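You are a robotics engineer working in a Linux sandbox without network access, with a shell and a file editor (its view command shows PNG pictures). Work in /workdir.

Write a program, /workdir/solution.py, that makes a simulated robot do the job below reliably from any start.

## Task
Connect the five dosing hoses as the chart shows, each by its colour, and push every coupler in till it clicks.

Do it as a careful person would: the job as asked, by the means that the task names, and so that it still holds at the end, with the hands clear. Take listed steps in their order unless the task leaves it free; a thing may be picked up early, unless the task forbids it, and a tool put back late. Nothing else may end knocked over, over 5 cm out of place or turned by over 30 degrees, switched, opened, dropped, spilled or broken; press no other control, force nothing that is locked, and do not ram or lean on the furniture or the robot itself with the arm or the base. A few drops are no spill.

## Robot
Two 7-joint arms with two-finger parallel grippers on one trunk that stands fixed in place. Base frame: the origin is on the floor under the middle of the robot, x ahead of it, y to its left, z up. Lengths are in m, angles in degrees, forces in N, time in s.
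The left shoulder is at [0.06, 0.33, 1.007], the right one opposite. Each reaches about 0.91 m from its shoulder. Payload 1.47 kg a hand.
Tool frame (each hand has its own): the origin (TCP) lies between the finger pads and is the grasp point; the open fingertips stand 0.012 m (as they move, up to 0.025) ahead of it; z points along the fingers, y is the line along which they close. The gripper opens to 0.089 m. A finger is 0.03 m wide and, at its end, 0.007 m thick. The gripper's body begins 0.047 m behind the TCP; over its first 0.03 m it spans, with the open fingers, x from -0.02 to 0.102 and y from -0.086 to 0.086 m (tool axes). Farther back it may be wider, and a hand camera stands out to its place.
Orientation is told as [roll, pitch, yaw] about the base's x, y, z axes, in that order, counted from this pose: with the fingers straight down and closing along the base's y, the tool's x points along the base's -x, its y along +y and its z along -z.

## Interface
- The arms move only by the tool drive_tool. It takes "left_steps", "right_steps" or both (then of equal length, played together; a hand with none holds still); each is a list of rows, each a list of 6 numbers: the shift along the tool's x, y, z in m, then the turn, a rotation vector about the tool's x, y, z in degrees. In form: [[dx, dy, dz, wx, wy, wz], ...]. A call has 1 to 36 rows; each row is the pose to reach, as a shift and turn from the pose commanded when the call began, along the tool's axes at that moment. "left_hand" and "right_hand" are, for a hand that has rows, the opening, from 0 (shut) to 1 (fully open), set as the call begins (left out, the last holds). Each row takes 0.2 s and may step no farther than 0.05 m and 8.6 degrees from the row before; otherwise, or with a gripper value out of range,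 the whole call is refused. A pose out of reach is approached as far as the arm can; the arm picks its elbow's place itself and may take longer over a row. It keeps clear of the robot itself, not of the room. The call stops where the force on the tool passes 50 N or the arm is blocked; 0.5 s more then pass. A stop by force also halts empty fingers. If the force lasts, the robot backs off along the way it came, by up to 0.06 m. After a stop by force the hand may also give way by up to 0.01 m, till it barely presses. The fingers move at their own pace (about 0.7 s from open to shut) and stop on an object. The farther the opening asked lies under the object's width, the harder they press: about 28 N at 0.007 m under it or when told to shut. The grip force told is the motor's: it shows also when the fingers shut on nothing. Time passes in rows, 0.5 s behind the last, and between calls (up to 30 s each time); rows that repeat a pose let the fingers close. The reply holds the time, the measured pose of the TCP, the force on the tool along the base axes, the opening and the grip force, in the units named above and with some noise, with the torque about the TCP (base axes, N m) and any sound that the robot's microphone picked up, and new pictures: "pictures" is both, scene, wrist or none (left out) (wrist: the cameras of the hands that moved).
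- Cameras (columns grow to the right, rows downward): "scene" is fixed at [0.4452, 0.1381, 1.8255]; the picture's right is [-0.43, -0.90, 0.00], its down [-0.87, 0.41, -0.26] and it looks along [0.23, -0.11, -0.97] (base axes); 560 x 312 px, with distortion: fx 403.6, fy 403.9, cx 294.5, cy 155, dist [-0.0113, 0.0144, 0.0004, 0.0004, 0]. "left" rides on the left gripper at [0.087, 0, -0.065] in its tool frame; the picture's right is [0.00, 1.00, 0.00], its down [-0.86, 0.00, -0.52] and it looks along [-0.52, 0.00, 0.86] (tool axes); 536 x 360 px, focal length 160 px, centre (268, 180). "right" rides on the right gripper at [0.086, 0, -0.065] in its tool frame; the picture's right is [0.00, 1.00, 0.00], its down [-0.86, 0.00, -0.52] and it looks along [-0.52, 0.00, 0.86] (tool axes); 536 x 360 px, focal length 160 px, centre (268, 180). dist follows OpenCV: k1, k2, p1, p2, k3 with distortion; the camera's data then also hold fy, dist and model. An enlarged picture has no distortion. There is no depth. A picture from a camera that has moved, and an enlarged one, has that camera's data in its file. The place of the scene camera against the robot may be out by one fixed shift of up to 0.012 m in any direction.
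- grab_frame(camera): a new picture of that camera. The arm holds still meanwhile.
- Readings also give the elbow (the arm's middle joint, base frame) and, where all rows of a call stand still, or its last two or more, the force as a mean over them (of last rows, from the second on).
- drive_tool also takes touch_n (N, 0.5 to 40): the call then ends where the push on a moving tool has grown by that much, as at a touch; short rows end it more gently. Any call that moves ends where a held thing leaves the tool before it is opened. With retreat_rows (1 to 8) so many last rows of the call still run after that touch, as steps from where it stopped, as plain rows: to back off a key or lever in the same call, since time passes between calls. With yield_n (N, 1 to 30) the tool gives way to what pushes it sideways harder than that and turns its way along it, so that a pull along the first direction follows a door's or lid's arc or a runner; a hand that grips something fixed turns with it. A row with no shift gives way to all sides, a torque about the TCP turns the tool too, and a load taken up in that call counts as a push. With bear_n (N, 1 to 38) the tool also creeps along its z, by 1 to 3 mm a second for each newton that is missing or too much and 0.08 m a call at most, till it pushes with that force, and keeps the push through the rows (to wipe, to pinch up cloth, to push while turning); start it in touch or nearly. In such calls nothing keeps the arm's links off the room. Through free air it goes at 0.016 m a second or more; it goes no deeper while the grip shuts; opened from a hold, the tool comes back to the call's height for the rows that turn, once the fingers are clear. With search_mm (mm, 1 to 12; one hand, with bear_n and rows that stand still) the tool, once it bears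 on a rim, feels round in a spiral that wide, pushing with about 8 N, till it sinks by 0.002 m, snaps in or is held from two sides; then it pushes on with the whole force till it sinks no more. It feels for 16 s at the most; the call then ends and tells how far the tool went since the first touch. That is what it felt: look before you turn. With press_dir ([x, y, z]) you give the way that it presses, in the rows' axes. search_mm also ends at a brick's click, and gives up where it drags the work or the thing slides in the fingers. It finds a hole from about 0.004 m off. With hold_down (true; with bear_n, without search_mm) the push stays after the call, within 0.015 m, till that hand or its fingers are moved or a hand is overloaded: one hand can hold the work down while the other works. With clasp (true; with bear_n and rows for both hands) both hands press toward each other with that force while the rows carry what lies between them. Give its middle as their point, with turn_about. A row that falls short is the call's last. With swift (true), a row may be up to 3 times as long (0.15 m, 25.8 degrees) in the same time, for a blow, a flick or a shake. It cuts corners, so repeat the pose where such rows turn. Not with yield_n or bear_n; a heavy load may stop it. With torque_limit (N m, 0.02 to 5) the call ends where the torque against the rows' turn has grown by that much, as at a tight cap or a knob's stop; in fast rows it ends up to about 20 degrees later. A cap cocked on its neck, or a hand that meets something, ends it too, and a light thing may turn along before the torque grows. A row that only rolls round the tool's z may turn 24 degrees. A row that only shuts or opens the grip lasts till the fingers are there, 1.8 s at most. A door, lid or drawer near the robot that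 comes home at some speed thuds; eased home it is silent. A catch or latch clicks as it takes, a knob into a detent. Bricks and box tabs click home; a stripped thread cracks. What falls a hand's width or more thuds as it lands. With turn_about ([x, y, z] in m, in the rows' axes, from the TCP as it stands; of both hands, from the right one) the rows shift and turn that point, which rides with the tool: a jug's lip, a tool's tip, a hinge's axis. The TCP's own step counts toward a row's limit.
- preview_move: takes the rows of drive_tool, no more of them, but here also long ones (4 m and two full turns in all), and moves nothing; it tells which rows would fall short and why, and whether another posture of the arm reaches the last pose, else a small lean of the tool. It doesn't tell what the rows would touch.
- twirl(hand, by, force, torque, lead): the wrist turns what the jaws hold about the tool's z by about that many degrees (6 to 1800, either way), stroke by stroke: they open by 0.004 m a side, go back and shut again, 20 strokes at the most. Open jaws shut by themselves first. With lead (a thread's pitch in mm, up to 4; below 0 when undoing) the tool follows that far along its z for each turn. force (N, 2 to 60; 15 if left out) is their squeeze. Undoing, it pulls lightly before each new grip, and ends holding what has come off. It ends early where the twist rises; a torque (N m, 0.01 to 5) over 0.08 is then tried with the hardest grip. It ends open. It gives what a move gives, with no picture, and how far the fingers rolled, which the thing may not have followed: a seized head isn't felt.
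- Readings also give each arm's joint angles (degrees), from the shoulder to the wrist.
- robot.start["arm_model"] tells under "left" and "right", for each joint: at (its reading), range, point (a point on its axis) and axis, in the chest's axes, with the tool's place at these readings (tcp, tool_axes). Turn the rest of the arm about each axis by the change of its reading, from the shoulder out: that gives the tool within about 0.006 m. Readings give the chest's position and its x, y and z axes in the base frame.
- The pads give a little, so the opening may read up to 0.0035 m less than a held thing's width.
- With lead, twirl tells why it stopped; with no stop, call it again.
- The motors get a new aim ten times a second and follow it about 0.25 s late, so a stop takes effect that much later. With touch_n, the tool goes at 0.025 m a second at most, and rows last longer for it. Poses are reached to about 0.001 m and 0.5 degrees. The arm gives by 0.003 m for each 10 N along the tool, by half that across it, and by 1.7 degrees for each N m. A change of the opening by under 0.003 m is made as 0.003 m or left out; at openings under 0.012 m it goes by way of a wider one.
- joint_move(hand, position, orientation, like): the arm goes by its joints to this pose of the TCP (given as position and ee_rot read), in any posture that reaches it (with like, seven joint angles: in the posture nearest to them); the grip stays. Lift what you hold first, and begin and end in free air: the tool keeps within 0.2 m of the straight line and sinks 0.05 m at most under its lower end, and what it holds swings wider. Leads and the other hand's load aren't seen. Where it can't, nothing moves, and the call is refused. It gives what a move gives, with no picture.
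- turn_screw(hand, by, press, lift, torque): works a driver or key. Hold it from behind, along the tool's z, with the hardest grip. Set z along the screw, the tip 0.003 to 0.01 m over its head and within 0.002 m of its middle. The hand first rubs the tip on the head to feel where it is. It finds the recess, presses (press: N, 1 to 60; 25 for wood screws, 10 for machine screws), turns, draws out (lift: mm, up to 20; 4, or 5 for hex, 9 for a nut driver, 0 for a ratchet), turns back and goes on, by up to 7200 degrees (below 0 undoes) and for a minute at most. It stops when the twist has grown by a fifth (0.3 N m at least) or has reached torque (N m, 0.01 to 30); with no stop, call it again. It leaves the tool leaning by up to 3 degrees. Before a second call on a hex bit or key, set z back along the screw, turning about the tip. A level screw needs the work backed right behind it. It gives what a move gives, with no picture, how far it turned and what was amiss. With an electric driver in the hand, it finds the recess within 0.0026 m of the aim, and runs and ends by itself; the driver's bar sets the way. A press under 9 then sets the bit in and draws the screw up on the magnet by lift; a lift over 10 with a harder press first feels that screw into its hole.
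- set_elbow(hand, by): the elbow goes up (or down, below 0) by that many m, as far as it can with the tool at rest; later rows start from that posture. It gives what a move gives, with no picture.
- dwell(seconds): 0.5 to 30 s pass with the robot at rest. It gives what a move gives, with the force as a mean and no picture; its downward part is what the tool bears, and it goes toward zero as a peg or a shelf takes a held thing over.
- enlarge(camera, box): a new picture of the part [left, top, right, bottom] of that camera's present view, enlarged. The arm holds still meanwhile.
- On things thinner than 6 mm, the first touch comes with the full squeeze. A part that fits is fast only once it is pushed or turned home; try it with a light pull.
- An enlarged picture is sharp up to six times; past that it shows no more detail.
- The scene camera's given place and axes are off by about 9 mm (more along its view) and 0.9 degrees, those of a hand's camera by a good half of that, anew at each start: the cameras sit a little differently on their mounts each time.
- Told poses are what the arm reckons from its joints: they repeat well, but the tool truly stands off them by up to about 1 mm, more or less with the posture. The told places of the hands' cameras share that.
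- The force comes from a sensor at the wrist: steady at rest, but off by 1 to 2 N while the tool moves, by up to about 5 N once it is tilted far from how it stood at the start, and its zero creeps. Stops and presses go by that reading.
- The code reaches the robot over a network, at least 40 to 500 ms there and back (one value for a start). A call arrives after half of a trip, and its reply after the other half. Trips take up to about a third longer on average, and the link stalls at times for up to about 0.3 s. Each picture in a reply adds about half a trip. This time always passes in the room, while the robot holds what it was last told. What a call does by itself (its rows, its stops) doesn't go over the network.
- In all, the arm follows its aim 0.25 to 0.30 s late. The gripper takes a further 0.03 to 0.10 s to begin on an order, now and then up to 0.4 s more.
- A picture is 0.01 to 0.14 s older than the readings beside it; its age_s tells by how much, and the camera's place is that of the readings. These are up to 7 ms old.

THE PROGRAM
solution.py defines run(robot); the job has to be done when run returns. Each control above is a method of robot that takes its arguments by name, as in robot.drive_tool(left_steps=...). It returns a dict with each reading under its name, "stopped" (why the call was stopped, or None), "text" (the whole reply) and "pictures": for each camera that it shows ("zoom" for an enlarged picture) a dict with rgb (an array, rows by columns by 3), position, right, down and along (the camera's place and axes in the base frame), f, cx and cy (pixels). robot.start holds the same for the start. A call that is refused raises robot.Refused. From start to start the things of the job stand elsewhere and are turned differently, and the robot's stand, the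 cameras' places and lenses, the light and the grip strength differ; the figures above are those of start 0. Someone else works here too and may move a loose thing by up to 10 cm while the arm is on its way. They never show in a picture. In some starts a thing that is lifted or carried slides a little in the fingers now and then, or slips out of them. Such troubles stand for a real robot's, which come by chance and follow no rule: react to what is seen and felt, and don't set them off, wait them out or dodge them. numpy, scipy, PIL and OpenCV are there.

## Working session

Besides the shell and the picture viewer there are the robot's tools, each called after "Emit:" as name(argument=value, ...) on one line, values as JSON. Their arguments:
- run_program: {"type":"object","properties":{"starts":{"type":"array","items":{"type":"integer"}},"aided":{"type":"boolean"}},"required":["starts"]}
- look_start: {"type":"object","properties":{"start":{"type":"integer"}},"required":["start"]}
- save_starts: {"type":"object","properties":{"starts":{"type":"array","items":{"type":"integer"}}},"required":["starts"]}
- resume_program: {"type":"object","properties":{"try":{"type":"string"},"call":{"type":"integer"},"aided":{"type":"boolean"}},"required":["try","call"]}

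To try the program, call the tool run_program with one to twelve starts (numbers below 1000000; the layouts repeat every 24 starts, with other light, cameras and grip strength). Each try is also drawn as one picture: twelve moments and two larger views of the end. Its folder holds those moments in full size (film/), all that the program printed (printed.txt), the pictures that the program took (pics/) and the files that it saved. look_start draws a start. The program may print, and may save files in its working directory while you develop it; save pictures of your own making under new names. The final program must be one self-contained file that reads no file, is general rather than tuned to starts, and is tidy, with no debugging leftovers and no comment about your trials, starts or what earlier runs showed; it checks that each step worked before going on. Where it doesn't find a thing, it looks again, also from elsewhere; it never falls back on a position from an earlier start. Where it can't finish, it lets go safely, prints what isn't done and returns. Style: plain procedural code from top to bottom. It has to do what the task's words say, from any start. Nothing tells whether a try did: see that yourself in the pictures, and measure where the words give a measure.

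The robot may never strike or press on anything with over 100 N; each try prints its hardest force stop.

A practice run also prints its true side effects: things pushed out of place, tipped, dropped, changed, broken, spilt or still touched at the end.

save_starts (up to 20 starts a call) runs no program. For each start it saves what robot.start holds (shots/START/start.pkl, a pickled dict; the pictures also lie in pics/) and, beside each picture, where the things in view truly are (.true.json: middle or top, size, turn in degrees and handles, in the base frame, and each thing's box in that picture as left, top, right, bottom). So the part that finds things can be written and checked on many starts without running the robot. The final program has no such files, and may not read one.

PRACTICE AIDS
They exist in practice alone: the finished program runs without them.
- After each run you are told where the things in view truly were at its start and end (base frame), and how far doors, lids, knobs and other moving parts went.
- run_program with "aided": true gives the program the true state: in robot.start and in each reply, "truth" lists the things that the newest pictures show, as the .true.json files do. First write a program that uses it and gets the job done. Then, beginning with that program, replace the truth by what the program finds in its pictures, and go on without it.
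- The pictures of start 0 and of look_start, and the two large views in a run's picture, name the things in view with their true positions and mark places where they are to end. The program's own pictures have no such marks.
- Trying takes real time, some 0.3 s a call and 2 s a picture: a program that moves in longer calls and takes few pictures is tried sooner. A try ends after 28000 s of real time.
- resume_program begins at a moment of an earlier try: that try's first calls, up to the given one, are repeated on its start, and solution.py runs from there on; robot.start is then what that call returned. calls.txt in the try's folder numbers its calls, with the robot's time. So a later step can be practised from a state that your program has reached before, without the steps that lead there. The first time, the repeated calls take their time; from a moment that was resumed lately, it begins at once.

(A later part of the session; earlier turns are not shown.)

Emit:
run_program(starts=[3000,3001,3002,3003,3004,3005,3006,3007,3008,3009,3010,3011])

```text
start 3000: the program ran to its end; ended at 726 s after 399 calls; force stops 0; side effects: none; picture: runs/043_start3000/film.png
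truly, at the start (base frame, m): blue dosing hose middle [0.605, 0.061, 0.744]; blue coupler middle [0.601, 0.324, 0.748], turned -29.0 degrees; blue coupler middle [0.609, -0.202, 0.748], turned -26.0 degrees; green dosing hose middle [0.652, -0.264, 0.744]; green coupler middle [0.662, -0.116, 0.748], turned -31.0 degrees; green coupler middle [0.641, -0.411, 0.748], turned -16.0 degrees; red dosing hose middle [0.587, -0.198, 0.744]; red coupler middle [0.578, 0.015, 0.748], turned 6.0 degrees; red coupler middle [0.596, -0.411, 0.748], turned 2.0 degrees; yellow dosing hose middle [0.644, 0.201, 0.744]; yellow coupler middle [0.627, 0.433, 0.748], turned 17.0 degrees; yellow coupler middle [0.662, -0.032, 0.748], turned 34.0 degrees; purple dosing hose middle [0.571, 0.265, 0.744]; purple coupler middle [0.578, 0.438, 0.748], turned -19.0 degrees; purple coupler middle [0.565, 0.092, 0.748], turned -18.0 degrees; rinse aid jerrycan middle [0.769, 0.259, 0.823], turned -88.0 degrees
truly, at the end (base frame, m): blue dosing hose middle [0.739, 0.09, 0.98]; blue coupler middle [0.727, 0.257, 0.909], turned -5.0 degrees; blue coupler middle [0.727, -0.034, 0.823], turned 125.0 degrees; green dosing hose middle [0.734, -0.366, 0.891]; green coupler middle [0.73, -0.328, 0.798], turned 31.0 degrees; green coupler middle [0.73, -0.415, 0.823], turned 176.0 degrees; red dosing hose middle [0.733, -0.091, 0.899]; red coupler middle [0.726, 0.054, 0.823], turned -15.0 degrees; red coupler middle [0.73, -0.222, 0.798], turned 120.0 degrees; yellow dosing hose middle [0.746, 0.249, 0.964]; yellow coupler middle [0.757, 0.403, 0.909], turned 5.0 degrees; yellow coupler middle [0.726, 0.126, 0.823], turned 144.0 degrees; purple dosing hose middle [0.732, -0.196, 0.896];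 purple coupler middle [0.726, -0.106, 0.823], turned 45.0 degrees; purple coupler middle [0.73, -0.275, 0.798], turned -179.0 degrees
truly, parts that move: cutlery polisher stop button slides from 0 (shut) to 4 (open) mm: -0 at the start, -0 to -0 on the way, -0 at the end
All five hoses are connected.

start 3001: the program ran to its end; ended at 577 s after 393 calls; force stops 0; side effects: none; picture: runs/043_start3001/film.png
truly, at the start (base frame, m): blue dosing hose middle [0.614, -0.013, 0.744]; blue coupler middle [0.615, 0.25, 0.748], turned -30.0 degrees; blue coupler middle [0.612, -0.276, 0.748], turned -27.0 degrees; green dosing hose middle [0.649, -0.271, 0.744]; green coupler middle [0.661, -0.124, 0.748], turned -32.0 degrees; green coupler middle [0.635, -0.419, 0.748], turned -17.0 degrees; red dosing hose middle [0.555, -0.197, 0.744]; red coupler middle [0.555, 0.016, 0.748], turned 3.0 degrees; red coupler middle [0.556, -0.41, 0.748], turned 0.0 degrees; yellow dosing hose middle [0.642, 0.183, 0.744]; yellow coupler middle [0.645, 0.416, 0.748], turned 12.0 degrees; yellow coupler middle [0.64, -0.05, 0.748], turned 29.0 degrees; purple dosing hose middle [0.578, 0.27, 0.744]; purple coupler middle [0.578, 0.443, 0.748], turned -23.0 degrees; purple coupler middle [0.578, 0.097, 0.748], turned -24.0 degrees; rinse aid jerrycan middle [0.743, 0.254, 0.823], turned -79.0 degrees
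truly, at the end (base frame, m): blue dosing hose middle [0.721, 0.085, 0.983]; blue coupler middle [0.702, 0.246, 0.909], turned -26.0 degrees; blue coupler middle [0.727, -0.034, 0.823], turned 169.0 degrees; green dosing hose middle [0.736, -0.366, 0.891]; green coupler middle [0.73, -0.328, 0.798], turned 29.0 degrees; green coupler middle [0.73, -0.416, 0.823], turned 176.0 degrees; red dosing hose middle [0.73, -0.091, 0.899]; red coupler middle [0.726, 0.054, 0.823], turned -15.0 degrees; red coupler middle [0.73, -0.222, 0.798], turned 106.0 degrees; yellow dosing hose middle [0.734, 0.242, 0.968]; yellow coupler middle [0.731, 0.392, 0.909], turned -19.0 degrees; yellow coupler middle [0.726, 0.126, 0.823], turned -163.0 degrees; purple dosing hose middle [0.735, -0.196, 0.895]; purple coupler middle [0.726, -0.106, 0.823], turned 49.0 degrees; purple coupler middle [0.73, -0.275, 0.798], turned -179.0 degrees; cutlery polisher stop button middle [0.564, 0.62, 0.77], slid to -0.0 (shut 0.0, open 0.004)
truly, parts that move: cutlery polisher stop button slides from 0 (shut) to 4 (open) mm: -0 at the start, -0 to -0 on the way, -0 at the end
All five hoses are connected.

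start 3002: the program ran to its end; ended at 566 s after 388 calls; force stops 0; side effects: none; picture: runs/043_start3002/film.png
truly, at the start (base frame, m): blue dosing hose middle [0.602, -0.014, 0.744]; blue coupler middle [0.602, 0.249, 0.748], turned -30.0 degrees; blue coupler middle [0.601, -0.277, 0.748], turned -27.0 degrees; green dosing hose middle [0.641, -0.313, 0.744]; green coupler middle [0.646, -0.165, 0.748], turned -30.0 degrees; green coupler middle [0.634, -0.46, 0.748], turned -15.0 degrees; red dosing hose middle [0.57, -0.26, 0.744]; red coupler middle [0.572, -0.047, 0.748], turned 3.0 degrees; red coupler middle [0.567, -0.473, 0.748], turned -1.0 degrees; yellow dosing hose middle [0.626, 0.156, 0.744]; yellow coupler middle [0.621, 0.389, 0.748], turned 14.0 degrees; yellow coupler middle [0.632, -0.077, 0.748], turned 31.0 degrees; purple dosing hose middle [0.568, 0.204, 0.744]; purple coupler middle [0.577, 0.376, 0.748], turned -19.0 degrees; purple coupler middle [0.56, 0.031, 0.748], turned -19.0 degrees
truly, at the end (base frame, m): blue dosing hose middle [0.736, 0.051, 0.976]; blue coupler middle [0.784, 0.211, 0.909], turned -6.0 degrees; blue coupler middle [0.726, -0.084, 0.823], turned 103.0 degrees; green dosing hose middle [0.735, -0.416, 0.891]; green coupler middle [0.731, -0.378, 0.798], turned 29.0 degrees; green coupler middle [0.73, -0.465, 0.823], turned 171.0 degrees; red dosing hose middle [0.729, -0.14, 0.899]; red coupler middle [0.726, 0.004, 0.823], turned -18.0 degrees; red coupler middle [0.73, -0.272, 0.798], turned 138.0 degrees; yellow dosing hose middle [0.739, 0.189, 0.967]; yellow coupler middle [0.724, 0.339, 0.909], turned -8.0 degrees; yellow coupler middle [0.726, 0.076, 0.823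], turned 154.0 degrees; purple dosing hose middle [0.729, -0.247, 0.896]; purple coupler middle [0.726, -0.156, 0.823], turned 37.0 degrees; purple coupler middle [0.73, -0.325, 0.798], turned 180.0 degrees
truly, parts that move: cutlery polisher stop button slides from 0 (shut) to 4 (open) mm: -0 at the start, -0 to -0 on the way, -0 at the end
All five hoses are connected.

start 3003: the program ran to its end; ended at 645 s after 453 calls; force stops 0; side effects: none; picture: runs/043_start3003/film.png
truly, at the start (base frame, m): blue dosing hose middle [0.646, 0.041, 0.744]; blue coupler middle [0.61, 0.301, 0.748], turned 11.0 degrees; blue coupler middle [0.68, -0.219, 0.748], turned 161.0 degrees; green dosing hose middle [0.664, -0.189, 0.744]; green coupler middle [0.653, -0.041, 0.748], turned 52.0 degrees; green coupler middle [0.675, -0.337, 0.748], turned 31.0 degrees; red dosing hose middle [0.572, -0.107, 0.744]; red coupler middle [0.584, 0.106, 0.748], turned 1.0 degrees; red coupler middle [0.562, -0.32, 0.748], turned -2.0 degrees; yellow dosing hose middle [0.635, 0.274, 0.744]; yellow coupler middle [0.615, 0.505, 0.748], turned 24.0 degrees; yellow coupler middle [0.671, 0.043, 0.748], turned 59.0 degrees; purple dosing hose middle [0.565, 0.363, 0.744]; purple coupler middle [0.563, 0.535, 0.748], turned -16.0 degrees; purple coupler middle [0.568, 0.19, 0.748], turned -15.0 degrees
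truly, at the end (base frame, m): blue dosing hose middle [0.747, 0.194, 0.98]; blue coupler middle [0.75, 0.363, 0.909], turned -1.0 degrees; blue coupler middle [0.726, 0.066, 0.823], turned 76.0 degrees; green dosing hose middle [0.735, -0.266, 0.891]; green coupler middle [0.73, -0.228, 0.798], turned 35.0 degrees; green coupler middle [0.73, -0.315, 0.823], turned -178.0 degrees; red dosing hose middle [0.729, 0.01, 0.899]; red coupler middle [0.726, 0.154, 0.823], turned -13.0 degrees; red coupler middle [0.73, -0.122, 0.798], turned 106.0 degrees; yellow dosing hose middle [0.731, 0.346, 0.965]; yellow coupler middle [0.723, 0.498, 0.909], turned 9.0 degrees; yellow coupler middle [0.727, 0.226, 0.823], turned 144.0 degrees; purple dosing hose middle [0.731, -0.096, 0.896]; purple coupler middle [0.726, -0.006, 0.823], turned 18.0 degrees; purple coupler middle [0.73, -0.175, 0.798], turned -151.0 degrees; cutlery polisher stop button middle [0.564, 0.72, 0.77], slid to -0.0 (shut 0.0, open 0.004)
truly, parts that move: cutlery polisher stop button slides from 0 (shut) to 4 (open) mm: -0 at the start, -0 to -0 on the way, -0 at the end
All five hoses are connected.

start 3004: the program ran to its end; ended at 906 s after 477 calls; force stops 0; side effects: none; picture: runs/043_start3004/film.png
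truly, at the start (base frame, m): blue dosing hose middle [0.607, -0.004, 0.744]; blue coupler middle [0.595, 0.259, 0.748], turned -27.0 degrees; blue coupler middle [0.618, -0.266, 0.748], turned -25.0 degrees; green dosing hose middle [0.665, -0.31, 0.744]; green coupler middle [0.655, -0.162, 0.748], turned -23.0 degrees; green coupler middle [0.675, -0.457, 0.748], turned -8.0 degrees; red dosing hose middle [0.585, -0.258, 0.744]; red coupler middle [0.586, -0.045, 0.748], turned 3.0 degrees; red coupler middle [0.584, -0.471, 0.748], turned -1.0 degrees; yellow dosing hose middle [0.644, 0.157, 0.744]; yellow coupler middle [0.653, 0.39, 0.748], turned 11.0 degrees; yellow coupler middle [0.634, -0.076, 0.748], turned 27.0 degrees; purple dosing hose middle [0.574, 0.226, 0.744]; purple coupler middle [0.572, 0.399, 0.748], turned -16.0 degrees; purple coupler middle [0.576, 0.053, 0.748], turned -15.0 degrees; rinse aid jerrycan middle [0.757, 0.209, 0.823], turned -97.0 degrees
truly, at the end (base frame, m): blue dosing hose middle [0.732, 0.044, 0.979]; blue coupler middle [0.716, 0.214, 0.909], turned -5.0 degrees; blue coupler middle [0.726, -0.084, 0.823], turned 150.0 degrees; green dosing hose middle [0.734, -0.416, 0.891]; green coupler middle [0.73, -0.378, 0.798], turned 22.0 degrees; green coupler middle [0.73, -0.466, 0.823], turned -169.0 degrees; red dosing hose middle [0.733, -0.141, 0.899]; red coupler middle [0.726, 0.003, 0.823], turned -20.0 degrees; red coupler middle [0.73, -0.272, 0.798], turned 120.0 degrees; yellow dosing hose middle [0.741, 0.199, 0.964]; yellow coupler middle [0.75, 0.353, 0.909], turned 3.0 degrees; yellow coupler middle [0.726, 0.076, 0.823], turned 148.0 degrees; purple dosing hose middle [0.731, -0.246, 0.896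]; purple coupler middle [0.726, -0.156, 0.823], turned 41.0 degrees; purple coupler middle [0.73, -0.325, 0.798], turned -180.0 degrees; cutlery polisher stop button middle [0.564, 0.57, 0.77], slid to -0.0 (shut 0.0, open 0.004)
truly, parts that move: cutlery polisher stop button slides from 0 (shut) to 4 (open) mm: -0 at the start, -0 to -0 on the way, -0 at the end
yellow hose: the fingers met something beside it
yellow hose: the coupler did not come up with the fingers
yellow hose: the fingers have no room at the yellow coupler
All five hoses are connected.

start 3005: the program ran to its end; ended at 583 s after 399 calls; force stops 0; side effects: none; picture: runs/043_start3005/film.png
truly, at the start (base frame, m): blue dosing hose middle [0.614, -0.103, 0.744]; blue coupler middle [0.607, 0.16, 0.748], turned -28.0 degrees; blue coupler middle [0.62, -0.366, 0.748], turned -26.0 degrees; green dosing hose middle [0.643, -0.315, 0.744]; green coupler middle [0.647, -0.167, 0.748], turned -29.0 degrees; green coupler middle [0.638, -0.463, 0.748], turned -14.0 degrees; red dosing hose middle [0.578, -0.247, 0.744]; red coupler middle [0.566, -0.034, 0.748], turned 7.0 degrees; red coupler middle [0.59, -0.459, 0.748], turned 3.0 degrees; yellow dosing hose middle [0.625, 0.173, 0.744]; yellow coupler middle [0.617, 0.406, 0.748], turned 15.0 degrees; yellow coupler middle [0.634, -0.06, 0.748], turned 31.0 degrees; purple dosing hose middle [0.567, 0.225, 0.744]; purple coupler middle [0.573, 0.398, 0.748], turned -19.0 degrees; purple coupler middle [0.561, 0.052, 0.748], turned -18.0 degrees
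truly, at the end (base frame, m): blue dosing hose middle [0.736, 0.047, 0.98]; blue coupler middle [0.733, 0.215, 0.909], turned -6.0 degrees; blue coupler middle [0.726, -0.084, 0.823], turned 137.0 degrees; green dosing hose middle [0.735, -0.417, 0.891]; green coupler middle [0.73, -0.378, 0.798], turned 25.0 degrees; green coupler middle [0.73, -0.466, 0.823], turned 172.0 degrees; red dosing hose middle [0.732, -0.141, 0.899]; red coupler middle [0.726, 0.004, 0.823], turned -20.0 degrees; red coupler middle [0.73, -0.272, 0.798], turned 115.0 degrees; yellow dosing hose middle [0.741, 0.19, 0.967]; yellow coupler middle [0.742, 0.339, 0.909], turned -1.0 degrees; yellow coupler middle [0.727, 0.076, 0.823], turned 145.0 degrees; purple dosing hose middle [0.731, -0.247, 0.896]; purple coupler middle [0.726, -0.156, 0.823], turned 40.0 degrees; purple coupler middle [0.73, -0.325, 0.798], turned 177.0 degrees
truly, parts that move: cutlery polisher stop button slides from 0 (shut) to 4 (open) mm: -0 at the start, -0 to -0 on the way, -0 at the end
All five hoses are connected.

start 3006: the program ran to its end; ended at 582 s after 407 calls; force stops 0; side effects: none; picture: runs/043_start3006/film.png
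truly, at the start (base frame, m): blue dosing hose middle [0.6, 0.049, 0.744]; blue coupler middle [0.599, 0.312, 0.748], turned -29.0 degrees; blue coupler middle [0.6, -0.214, 0.748], turned -27.0 degrees; green dosing hose middle [0.662, -0.295, 0.744]; green coupler middle [0.664, -0.147, 0.748], turned -28.0 degrees; green coupler middle [0.658, -0.443, 0.748], turned -13.0 degrees; red dosing hose middle [0.572, -0.2, 0.744]; red coupler middle [0.561, 0.012, 0.748], turned 6.0 degrees; red coupler middle [0.584, -0.413, 0.748], turned 3.0 degrees; yellow dosing hose middle [0.646, 0.23, 0.744]; yellow coupler middle [0.635, 0.463, 0.748], turned 16.0 degrees; yellow coupler middle [0.658, -0.003, 0.748], turned 32.0 degrees; purple dosing hose middle [0.571, 0.276, 0.744]; purple coupler middle [0.584, 0.448, 0.748], turned -21.0 degrees; purple coupler middle [0.559, 0.103, 0.748], turned -20.0 degrees
truly, at the end (base frame, m): blue dosing hose middle [0.726, 0.082, 0.983]; blue coupler middle [0.701, 0.242, 0.909], turned -12.0 degrees; blue coupler middle [0.726, -0.034, 0.823], turned 146.0 degrees; green dosing hose middle [0.733, -0.366, 0.891]; green coupler middle [0.73, -0.328, 0.798], turned 27.0 degrees; green coupler middle [0.73, -0.416, 0.823], turned -157.0 degrees; red dosing hose middle [0.733, -0.091, 0.899]; red coupler middle [0.726, 0.054, 0.823], turned -16.0 degrees; red coupler middle [0.73, -0.222, 0.798], turned 119.0 degrees; yellow dosing hose middle [0.729, 0.245, 0.966]; yellow coupler middle [0.72, 0.397, 0.909], turned -15.0 degrees; yellow coupler middle [0.727, 0.126, 0.824], turned 178.0 degrees; purple dosing hose middle [0.732, -0.196, 0.896]; purple coupler middle [0.726, -0.106, 0.823], turned 44.0 degrees; purple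 coupler middle [0.73, -0.275, 0.798], turned -179.0 degrees; cutlery polisher stop button middle [0.564, 0.62, 0.77], slid to -0.0 (shut 0.0, open 0.004)
truly, parts that move: cutlery polisher stop button slides from 0 (shut) to 4 (open) mm: -0 at the start, -0 to -0 on the way, -0 at the end
All five hoses are connected.

start 3007: the program ran to its end; ended at 714 s after 411 calls; force stops 0; side effects: none; picture: runs/043_start3007/film.png
truly, at the start (base frame, m): blue dosing hose middle [0.615, 0.029, 0.744]; blue coupler middle [0.604, 0.292, 0.748], turned -27.0 degrees; blue coupler middle [0.624, -0.233, 0.748], turned -25.0 degrees; green dosing hose middle [0.664, -0.241, 0.744]; green coupler middle [0.656, -0.094, 0.748], turned -24.0 degrees; green coupler middle [0.671, -0.389, 0.748], turned -9.0 degrees; red dosing hose middle [0.571, -0.148, 0.744]; red coupler middle [0.566, 0.065, 0.748], turned 5.0 degrees; red coupler middle [0.575, -0.361, 0.748], turned 1.0 degrees; yellow dosing hose middle [0.643, 0.217, 0.744]; yellow coupler middle [0.628, 0.449, 0.748], turned 17.0 degrees; yellow coupler middle [0.658, -0.016, 0.748], turned 33.0 degrees; purple dosing hose middle [0.562, 0.334, 0.744]; purple coupler middle [0.56, 0.507, 0.748], turned -16.0 degrees; purple coupler middle [0.564, 0.161, 0.748], turned -15.0 degrees; rinse aid jerrycan middle [0.734, 0.32, 0.823], turned -91.0 degrees
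truly, at the end (base frame, m): blue dosing hose middle [0.72, 0.148, 0.977]; blue coupler middle [0.692, 0.321, 0.909], turned -23.0 degrees; blue coupler middle [0.727, 0.016, 0.823], turned 128.0 degrees; green dosing hose middle [0.734, -0.316, 0.891]; green coupler middle [0.73, -0.278, 0.798], turned 28.0 degrees; green coupler middle [0.73, -0.366, 0.823], turned -162.0 degrees; red dosing hose middle [0.732, -0.041, 0.899]; red coupler middle [0.726, 0.104, 0.823], turned -17.0 degrees; red coupler middle [0.73, -0.172, 0.798], turned 125.0 degrees; yellow dosing hose middle [0.749, 0.296, 0.965]; yellow coupler middle [0.768, 0.45, 0.909], turned -25.0 degrees; yellow coupler middle [0.727, 0.176, 0.823], turned 151.0 degrees; purple dosing hose middle [0.732, -0.146, 0.896]; purple coupler middle [0.726, -0.056, 0.823], turned 43.0 degrees; purple coupler middle [0.73, -0.225, 0.798], turned -159.0 degrees; cutlery polisher stop button middle [0.564, 0.67, 0.77], slid to -0.0 (shut 0.0, open 0.004)
truly, parts that move: cutlery polisher stop button slides from 0 (shut) to 4 (open) mm: -0 at the start, -0 to -0 on the way, -0 at the end
yellow hose: the left hand met something: stopped in row 4 (left hand): the held thing left the tool; the commanded pose is now the measured one
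All five hoses are connected.

start 3008: the program ran to its end; ended at 876 s after 468 calls; force stops 0; side effects: none; picture: runs/043_start3008/film.png
truly, at the start (base frame, m): blue dosing hose middle [0.61, -0.13, 0.744]; blue coupler middle [0.599, 0.133, 0.748], turned -27.0 degrees; blue coupler middle [0.62, -0.392, 0.748], turned -25.0 degrees; green dosing hose middle [0.631, -0.389, 0.744]; green coupler middle [0.639, -0.241, 0.748], turned -31.0 degrees; green coupler middle [0.621, -0.537, 0.748], turned -16.0 degrees; red dosing hose middle [0.574, -0.307, 0.744]; red coupler middle [0.566, -0.094, 0.748], turned 5.0 degrees; red coupler middle [0.582, -0.519, 0.748], turned 2.0 degrees; yellow dosing hose middle [0.641, 0.098, 0.744]; yellow coupler middle [0.635, 0.331, 0.748], turned 15.0 degrees; yellow coupler middle [0.649, -0.135, 0.748], turned 29.0 degrees; purple dosing hose middle [0.582, 0.159, 0.744]; purple coupler middle [0.589, 0.332, 0.748], turned -19.0 degrees; purple coupler middle [0.577, -0.013, 0.748], turned -18.0 degrees; rinse aid jerrycan middle [0.754, 0.156, 0.823], turned -101.0 degrees
truly, at the end (base frame, m): blue dosing hose middle [0.725, -0.007, 0.98]; blue coupler middle [0.713, 0.163, 0.909], turned -17.0 degrees; blue coupler middle [0.726, -0.134, 0.823], turned 158.0 degrees; green dosing hose middle [0.735, -0.466, 0.891]; green coupler middle [0.73, -0.428, 0.798], turned 26.0 degrees; green coupler middle [0.73, -0.516, 0.823], turned 175.0 degrees; red dosing hose middle [0.727, -0.19, 0.899]; red coupler middle [0.726, -0.046, 0.823], turned 13.0 degrees; red coupler middle [0.73, -0.322, 0.798], turned 108.0 degrees; yellow dosing hose middle [0.727, 0.143, 0.967]; yellow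 coupler middle [0.714, 0.293, 0.909], turned 0.0 degrees; yellow coupler middle [0.727, 0.026, 0.823], turned 173.0 degrees; purple dosing hose middle [0.734, -0.295, 0.895]; purple coupler middle [0.726, -0.206, 0.823], turned 66.0 degrees; purple coupler middle [0.73, -0.375, 0.798], turned 179.0 degrees; cutlery polisher stop button middle [0.564, 0.52, 0.77], slid to -0.0 (shut 0.0, open 0.004)
truly, parts that move: cutlery polisher stop button slides from 0 (shut) to 4 (open) mm: -0 at the start, -0 to -0 on the way, -0 at the end; cutlery polisher lid turns from 0 (shut) to 97 (open) degrees: -0 at the start, -0 to -0 on the way, -0 at the end
blue hose: the fingers met something beside it
All five hoses are connected.

start 3009: the program ran to its end; ended at 636 s after 405 calls; force stops 0; side effects: none; picture: runs/043_start3009/film.png
truly, at the start (base frame, m): blue dosing hose middle [0.618, 0.107, 0.744]; blue coupler middle [0.614, 0.371, 0.748], turned 1.0 degrees; blue coupler middle [0.62, -0.155, 0.748], turned -25.0 degrees; green dosing hose middle [0.662, -0.19, 0.744]; green coupler middle [0.659, -0.042, 0.748], turned -26.0 degrees; green coupler middle [0.663, -0.338, 0.748], turned -11.0 degrees; red dosing hose middle [0.599, -0.093, 0.744]; red coupler middle [0.574, 0.119, 0.748], turned 10.0 degrees; red coupler middle [0.624, -0.304, 0.748], turned 7.0 degrees; yellow dosing hose middle [0.629, 0.309, 0.744]; yellow coupler middle [0.629, 0.542, 0.748], turned 7.0 degrees; yellow coupler middle [0.631, 0.076, 0.748], turned 26.0 degrees; purple dosing hose middle [0.574, 0.392, 0.744]; purple coupler middle [0.583, 0.565, 0.748], turned -20.0 degrees; purple coupler middle [0.565, 0.219, 0.748], turned -19.0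 degrees
truly, at the end (base frame, m): blue dosing hose middle [0.729, 0.195, 0.979]; blue coupler middle [0.731, 0.366, 0.909], turned -26.0 degrees; green dosing hose middle [0.734, -0.266, 0.891]; green coupler middle [0.73, -0.228, 0.798], turned 19.0 degrees; green coupler middle [0.73, -0.315, 0.823], turned -152.0 degrees; red coupler middle [0.726, 0.154, 0.823], turned -39.0 degrees; red coupler middle [0.73, -0.122, 0.798], turned 164.0 degrees; yellow dosing hose middle [0.731, 0.35, 0.964]; yellow coupler middle [0.721, 0.505, 0.909], turned -9.0 degrees; yellow coupler middle [0.726, 0.226, 0.823], turned 147.0 degrees; purple dosing hose middle [0.732, -0.096, 0.896]; purple coupler middle [0.73, -0.175, 0.798], turned -155.0 degrees; cutlery polisher stop button middle [0.564, 0.72, 0.77], slid to -0.0 (shut 0.0, open 0.004); cutlery polisher start button middle [0.564, 0.8, 0.77], slid to -0.0 (shut 0.0, open 0.004)
truly, parts that move: cutlery polisher stop button slides from 0 (shut) to 4 (open) mm: -0 at the start, -0 to -0 on the way, -0 at the end; cutlery polisher start button slides from 0 (shut) to 4 (open) mm: -0 at the start, -0 to -0 on the way, -0 at the end
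All five hoses are connected.

start 3010: the program ran to its end; ended at 715 s after 458 calls; force stops 0; side effects: none; picture: runs/043_start3010/film.png
truly, at the start (base frame, m): blue dosing hose middle [0.604, 0.009, 0.744]; blue coupler middle [0.608, 0.273, 0.748], turned -81.0 degrees; blue coupler middle [0.599, -0.253, 0.748], turned -23.0 degrees; green dosing hose middle [0.647, -0.255, 0.744]; green coupler middle [0.657, -0.108, 0.748], turned -31.0 degrees; green coupler middle [0.636, -0.403, 0.748], turned -16.0 degrees; red dosing hose middle [0.578, -0.21, 0.744]; red coupler middle [0.578, 0.003, 0.748], turned -7.0 degrees; red coupler middle [0.578, -0.423, 0.748], turned -11.0 degrees; yellow dosing hose middle [0.659, 0.197, 0.744]; yellow coupler middle [0.676, 0.43, 0.748], turned 9.0 degrees; yellow coupler middle [0.642, -0.035, 0.748], turned 23.0 degrees; purple dosing hose middle [0.594, 0.247, 0.744]; purple coupler middle [0.61, 0.419, 0.748], turned -23.0 degrees; purple coupler middle [0.578, 0.075, 0.748], turned -22.0 degrees; rinse aid jerrycan middle [0.778, 0.253, 0.823], turned -85.0 degrees
truly, at the end (base frame, m): blue dosing hose middle [0.739, 0.087, 0.983]; blue coupler middle [0.736, 0.249, 0.909], turned -6.0 degrees; blue coupler middle [0.727, -0.034, 0.823], turned 170.0 degrees; green dosing hose middle [0.736, -0.366, 0.891]; green coupler middle [0.73, -0.328, 0.798], turned 29.0 degrees; green coupler middle [0.73, -0.416, 0.823], turned 176.0 degrees; red dosing hose middle [0.731, -0.092, 0.899]; red coupler middle [0.726, 0.054, 0.823], turned -43.0 degrees; red coupler middle [0.73, -0.222, 0.798], turned 150.0 degrees; yellow dosing hose middle [0.762, 0.245, 0.961]; yellow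 coupler middle [0.745, 0.391, 0.909], turned 34.0 degrees; yellow coupler middle [0.726, 0.126, 0.823], turned -175.0 degrees; purple dosing hose middle [0.734, -0.194, 0.895]; purple coupler middle [0.727, -0.106, 0.823], turned 105.0 degrees; purple coupler middle [0.73, -0.275, 0.798], turned 150.0 degrees
truly, parts that move: cutlery polisher stop button slides from 0 (shut) to 4 (open) mm: -0 at the start, -0 to -0 on the way, -0 at the end; cutlery polisher lid turns from 0 (shut) to 97 (open) degrees: -0 at the start, -0 to -0 on the way, -0 at the end
yellow hose: the yellow coupler has slid in the fingers
All five hoses are connected.

start 3011: the program ran to its end; ended at 618 s after 427 calls; force stops 0; side effects: none; picture: runs/043_start3011/film.png
truly, at the start (base frame, m): blue dosing hose middle [0.667, 0.033, 0.744]; blue coupler middle [0.691, 0.295, 0.748], turned 18.0 degrees; blue coupler middle [0.67, -0.229, 0.748], turned 39.0 degrees; green dosing hose middle [0.668, -0.293, 0.744]; green coupler middle [0.648, -0.146, 0.748], turned 14.0 degrees; green coupler middle [0.695, -0.439, 0.748], turned 27.0 degrees; red dosing hose middle [0.577, -0.231, 0.744]; red coupler middle [0.574, -0.018, 0.748], turned 4.0 degrees; red coupler middle [0.58, -0.444, 0.748], turned 1.0 degrees; yellow dosing hose middle [0.631, 0.231, 0.744]; yellow coupler middle [0.623, 0.463, 0.748], turned 15.0 degrees; yellow coupler middle [0.639, -0.002, 0.748], turned 32.0 degrees; purple dosing hose middle [0.566, 0.275, 0.744]; purple coupler middle [0.57, 0.448, 0.748], turned -18.0 degrees; purple coupler middle [0.563, 0.102, 0.748], turned -17.0 degrees; rinse aid jerrycan middle [0.801, 0.267, 0.823], turned -89.0 degrees
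truly, at the end (base frame, m): blue dosing hose middle [0.746, 0.097, 0.979]; blue coupler middle [0.759, 0.266, 0.909], turned -4.0 degrees; green dosing hose middle [0.735, -0.366, 0.891]; green coupler middle [0.73, -0.328, 0.798], turned 32.0 degrees; green coupler middle [0.73, -0.415, 0.823], turned 176.0 degrees; red dosing hose middle [0.728, -0.091, 0.899]; red coupler middle [0.726, 0.053, 0.823], turned -17.0 degrees; red coupler middle [0.73, -0.222, 0.798], turned 108.0 degrees; yellow dosing hose middle [0.744, 0.249, 0.964]; yellow coupler middle [0.753, 0.404, 0.909], turned 0.0 degrees; yellow coupler middle [0.727, 0.126, 0.823], turned 136.0 degrees; purple dosing hose middle [0.728, -0.197, 0.895]; purple coupler middle [0.726, -0.106, 0.823], turned 45.0 degrees; purple coupler middle [0.73, -0.275, 0.798], turned -180.0 degrees; cutlery polisher stop button middle [0.564, 0.62, 0.77], slid to -0.0 (shut 0.0, open 0.004); cutlery polisher start button middle [0.564, 0.7, 0.77], slid to -0.0 (shut 0.0, open 0.004)
truly, parts that move: cutlery polisher stop button slides from 0 (shut) to 4 (open) mm: -0 at the start, -0 to -0 on the way, -0 at the end; cutlery polisher start button slides from 0 (shut) to 4 (open) mm: -0 at the start, -0 to -0 on the way, -0 at the end
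All five hoses are connected.
```

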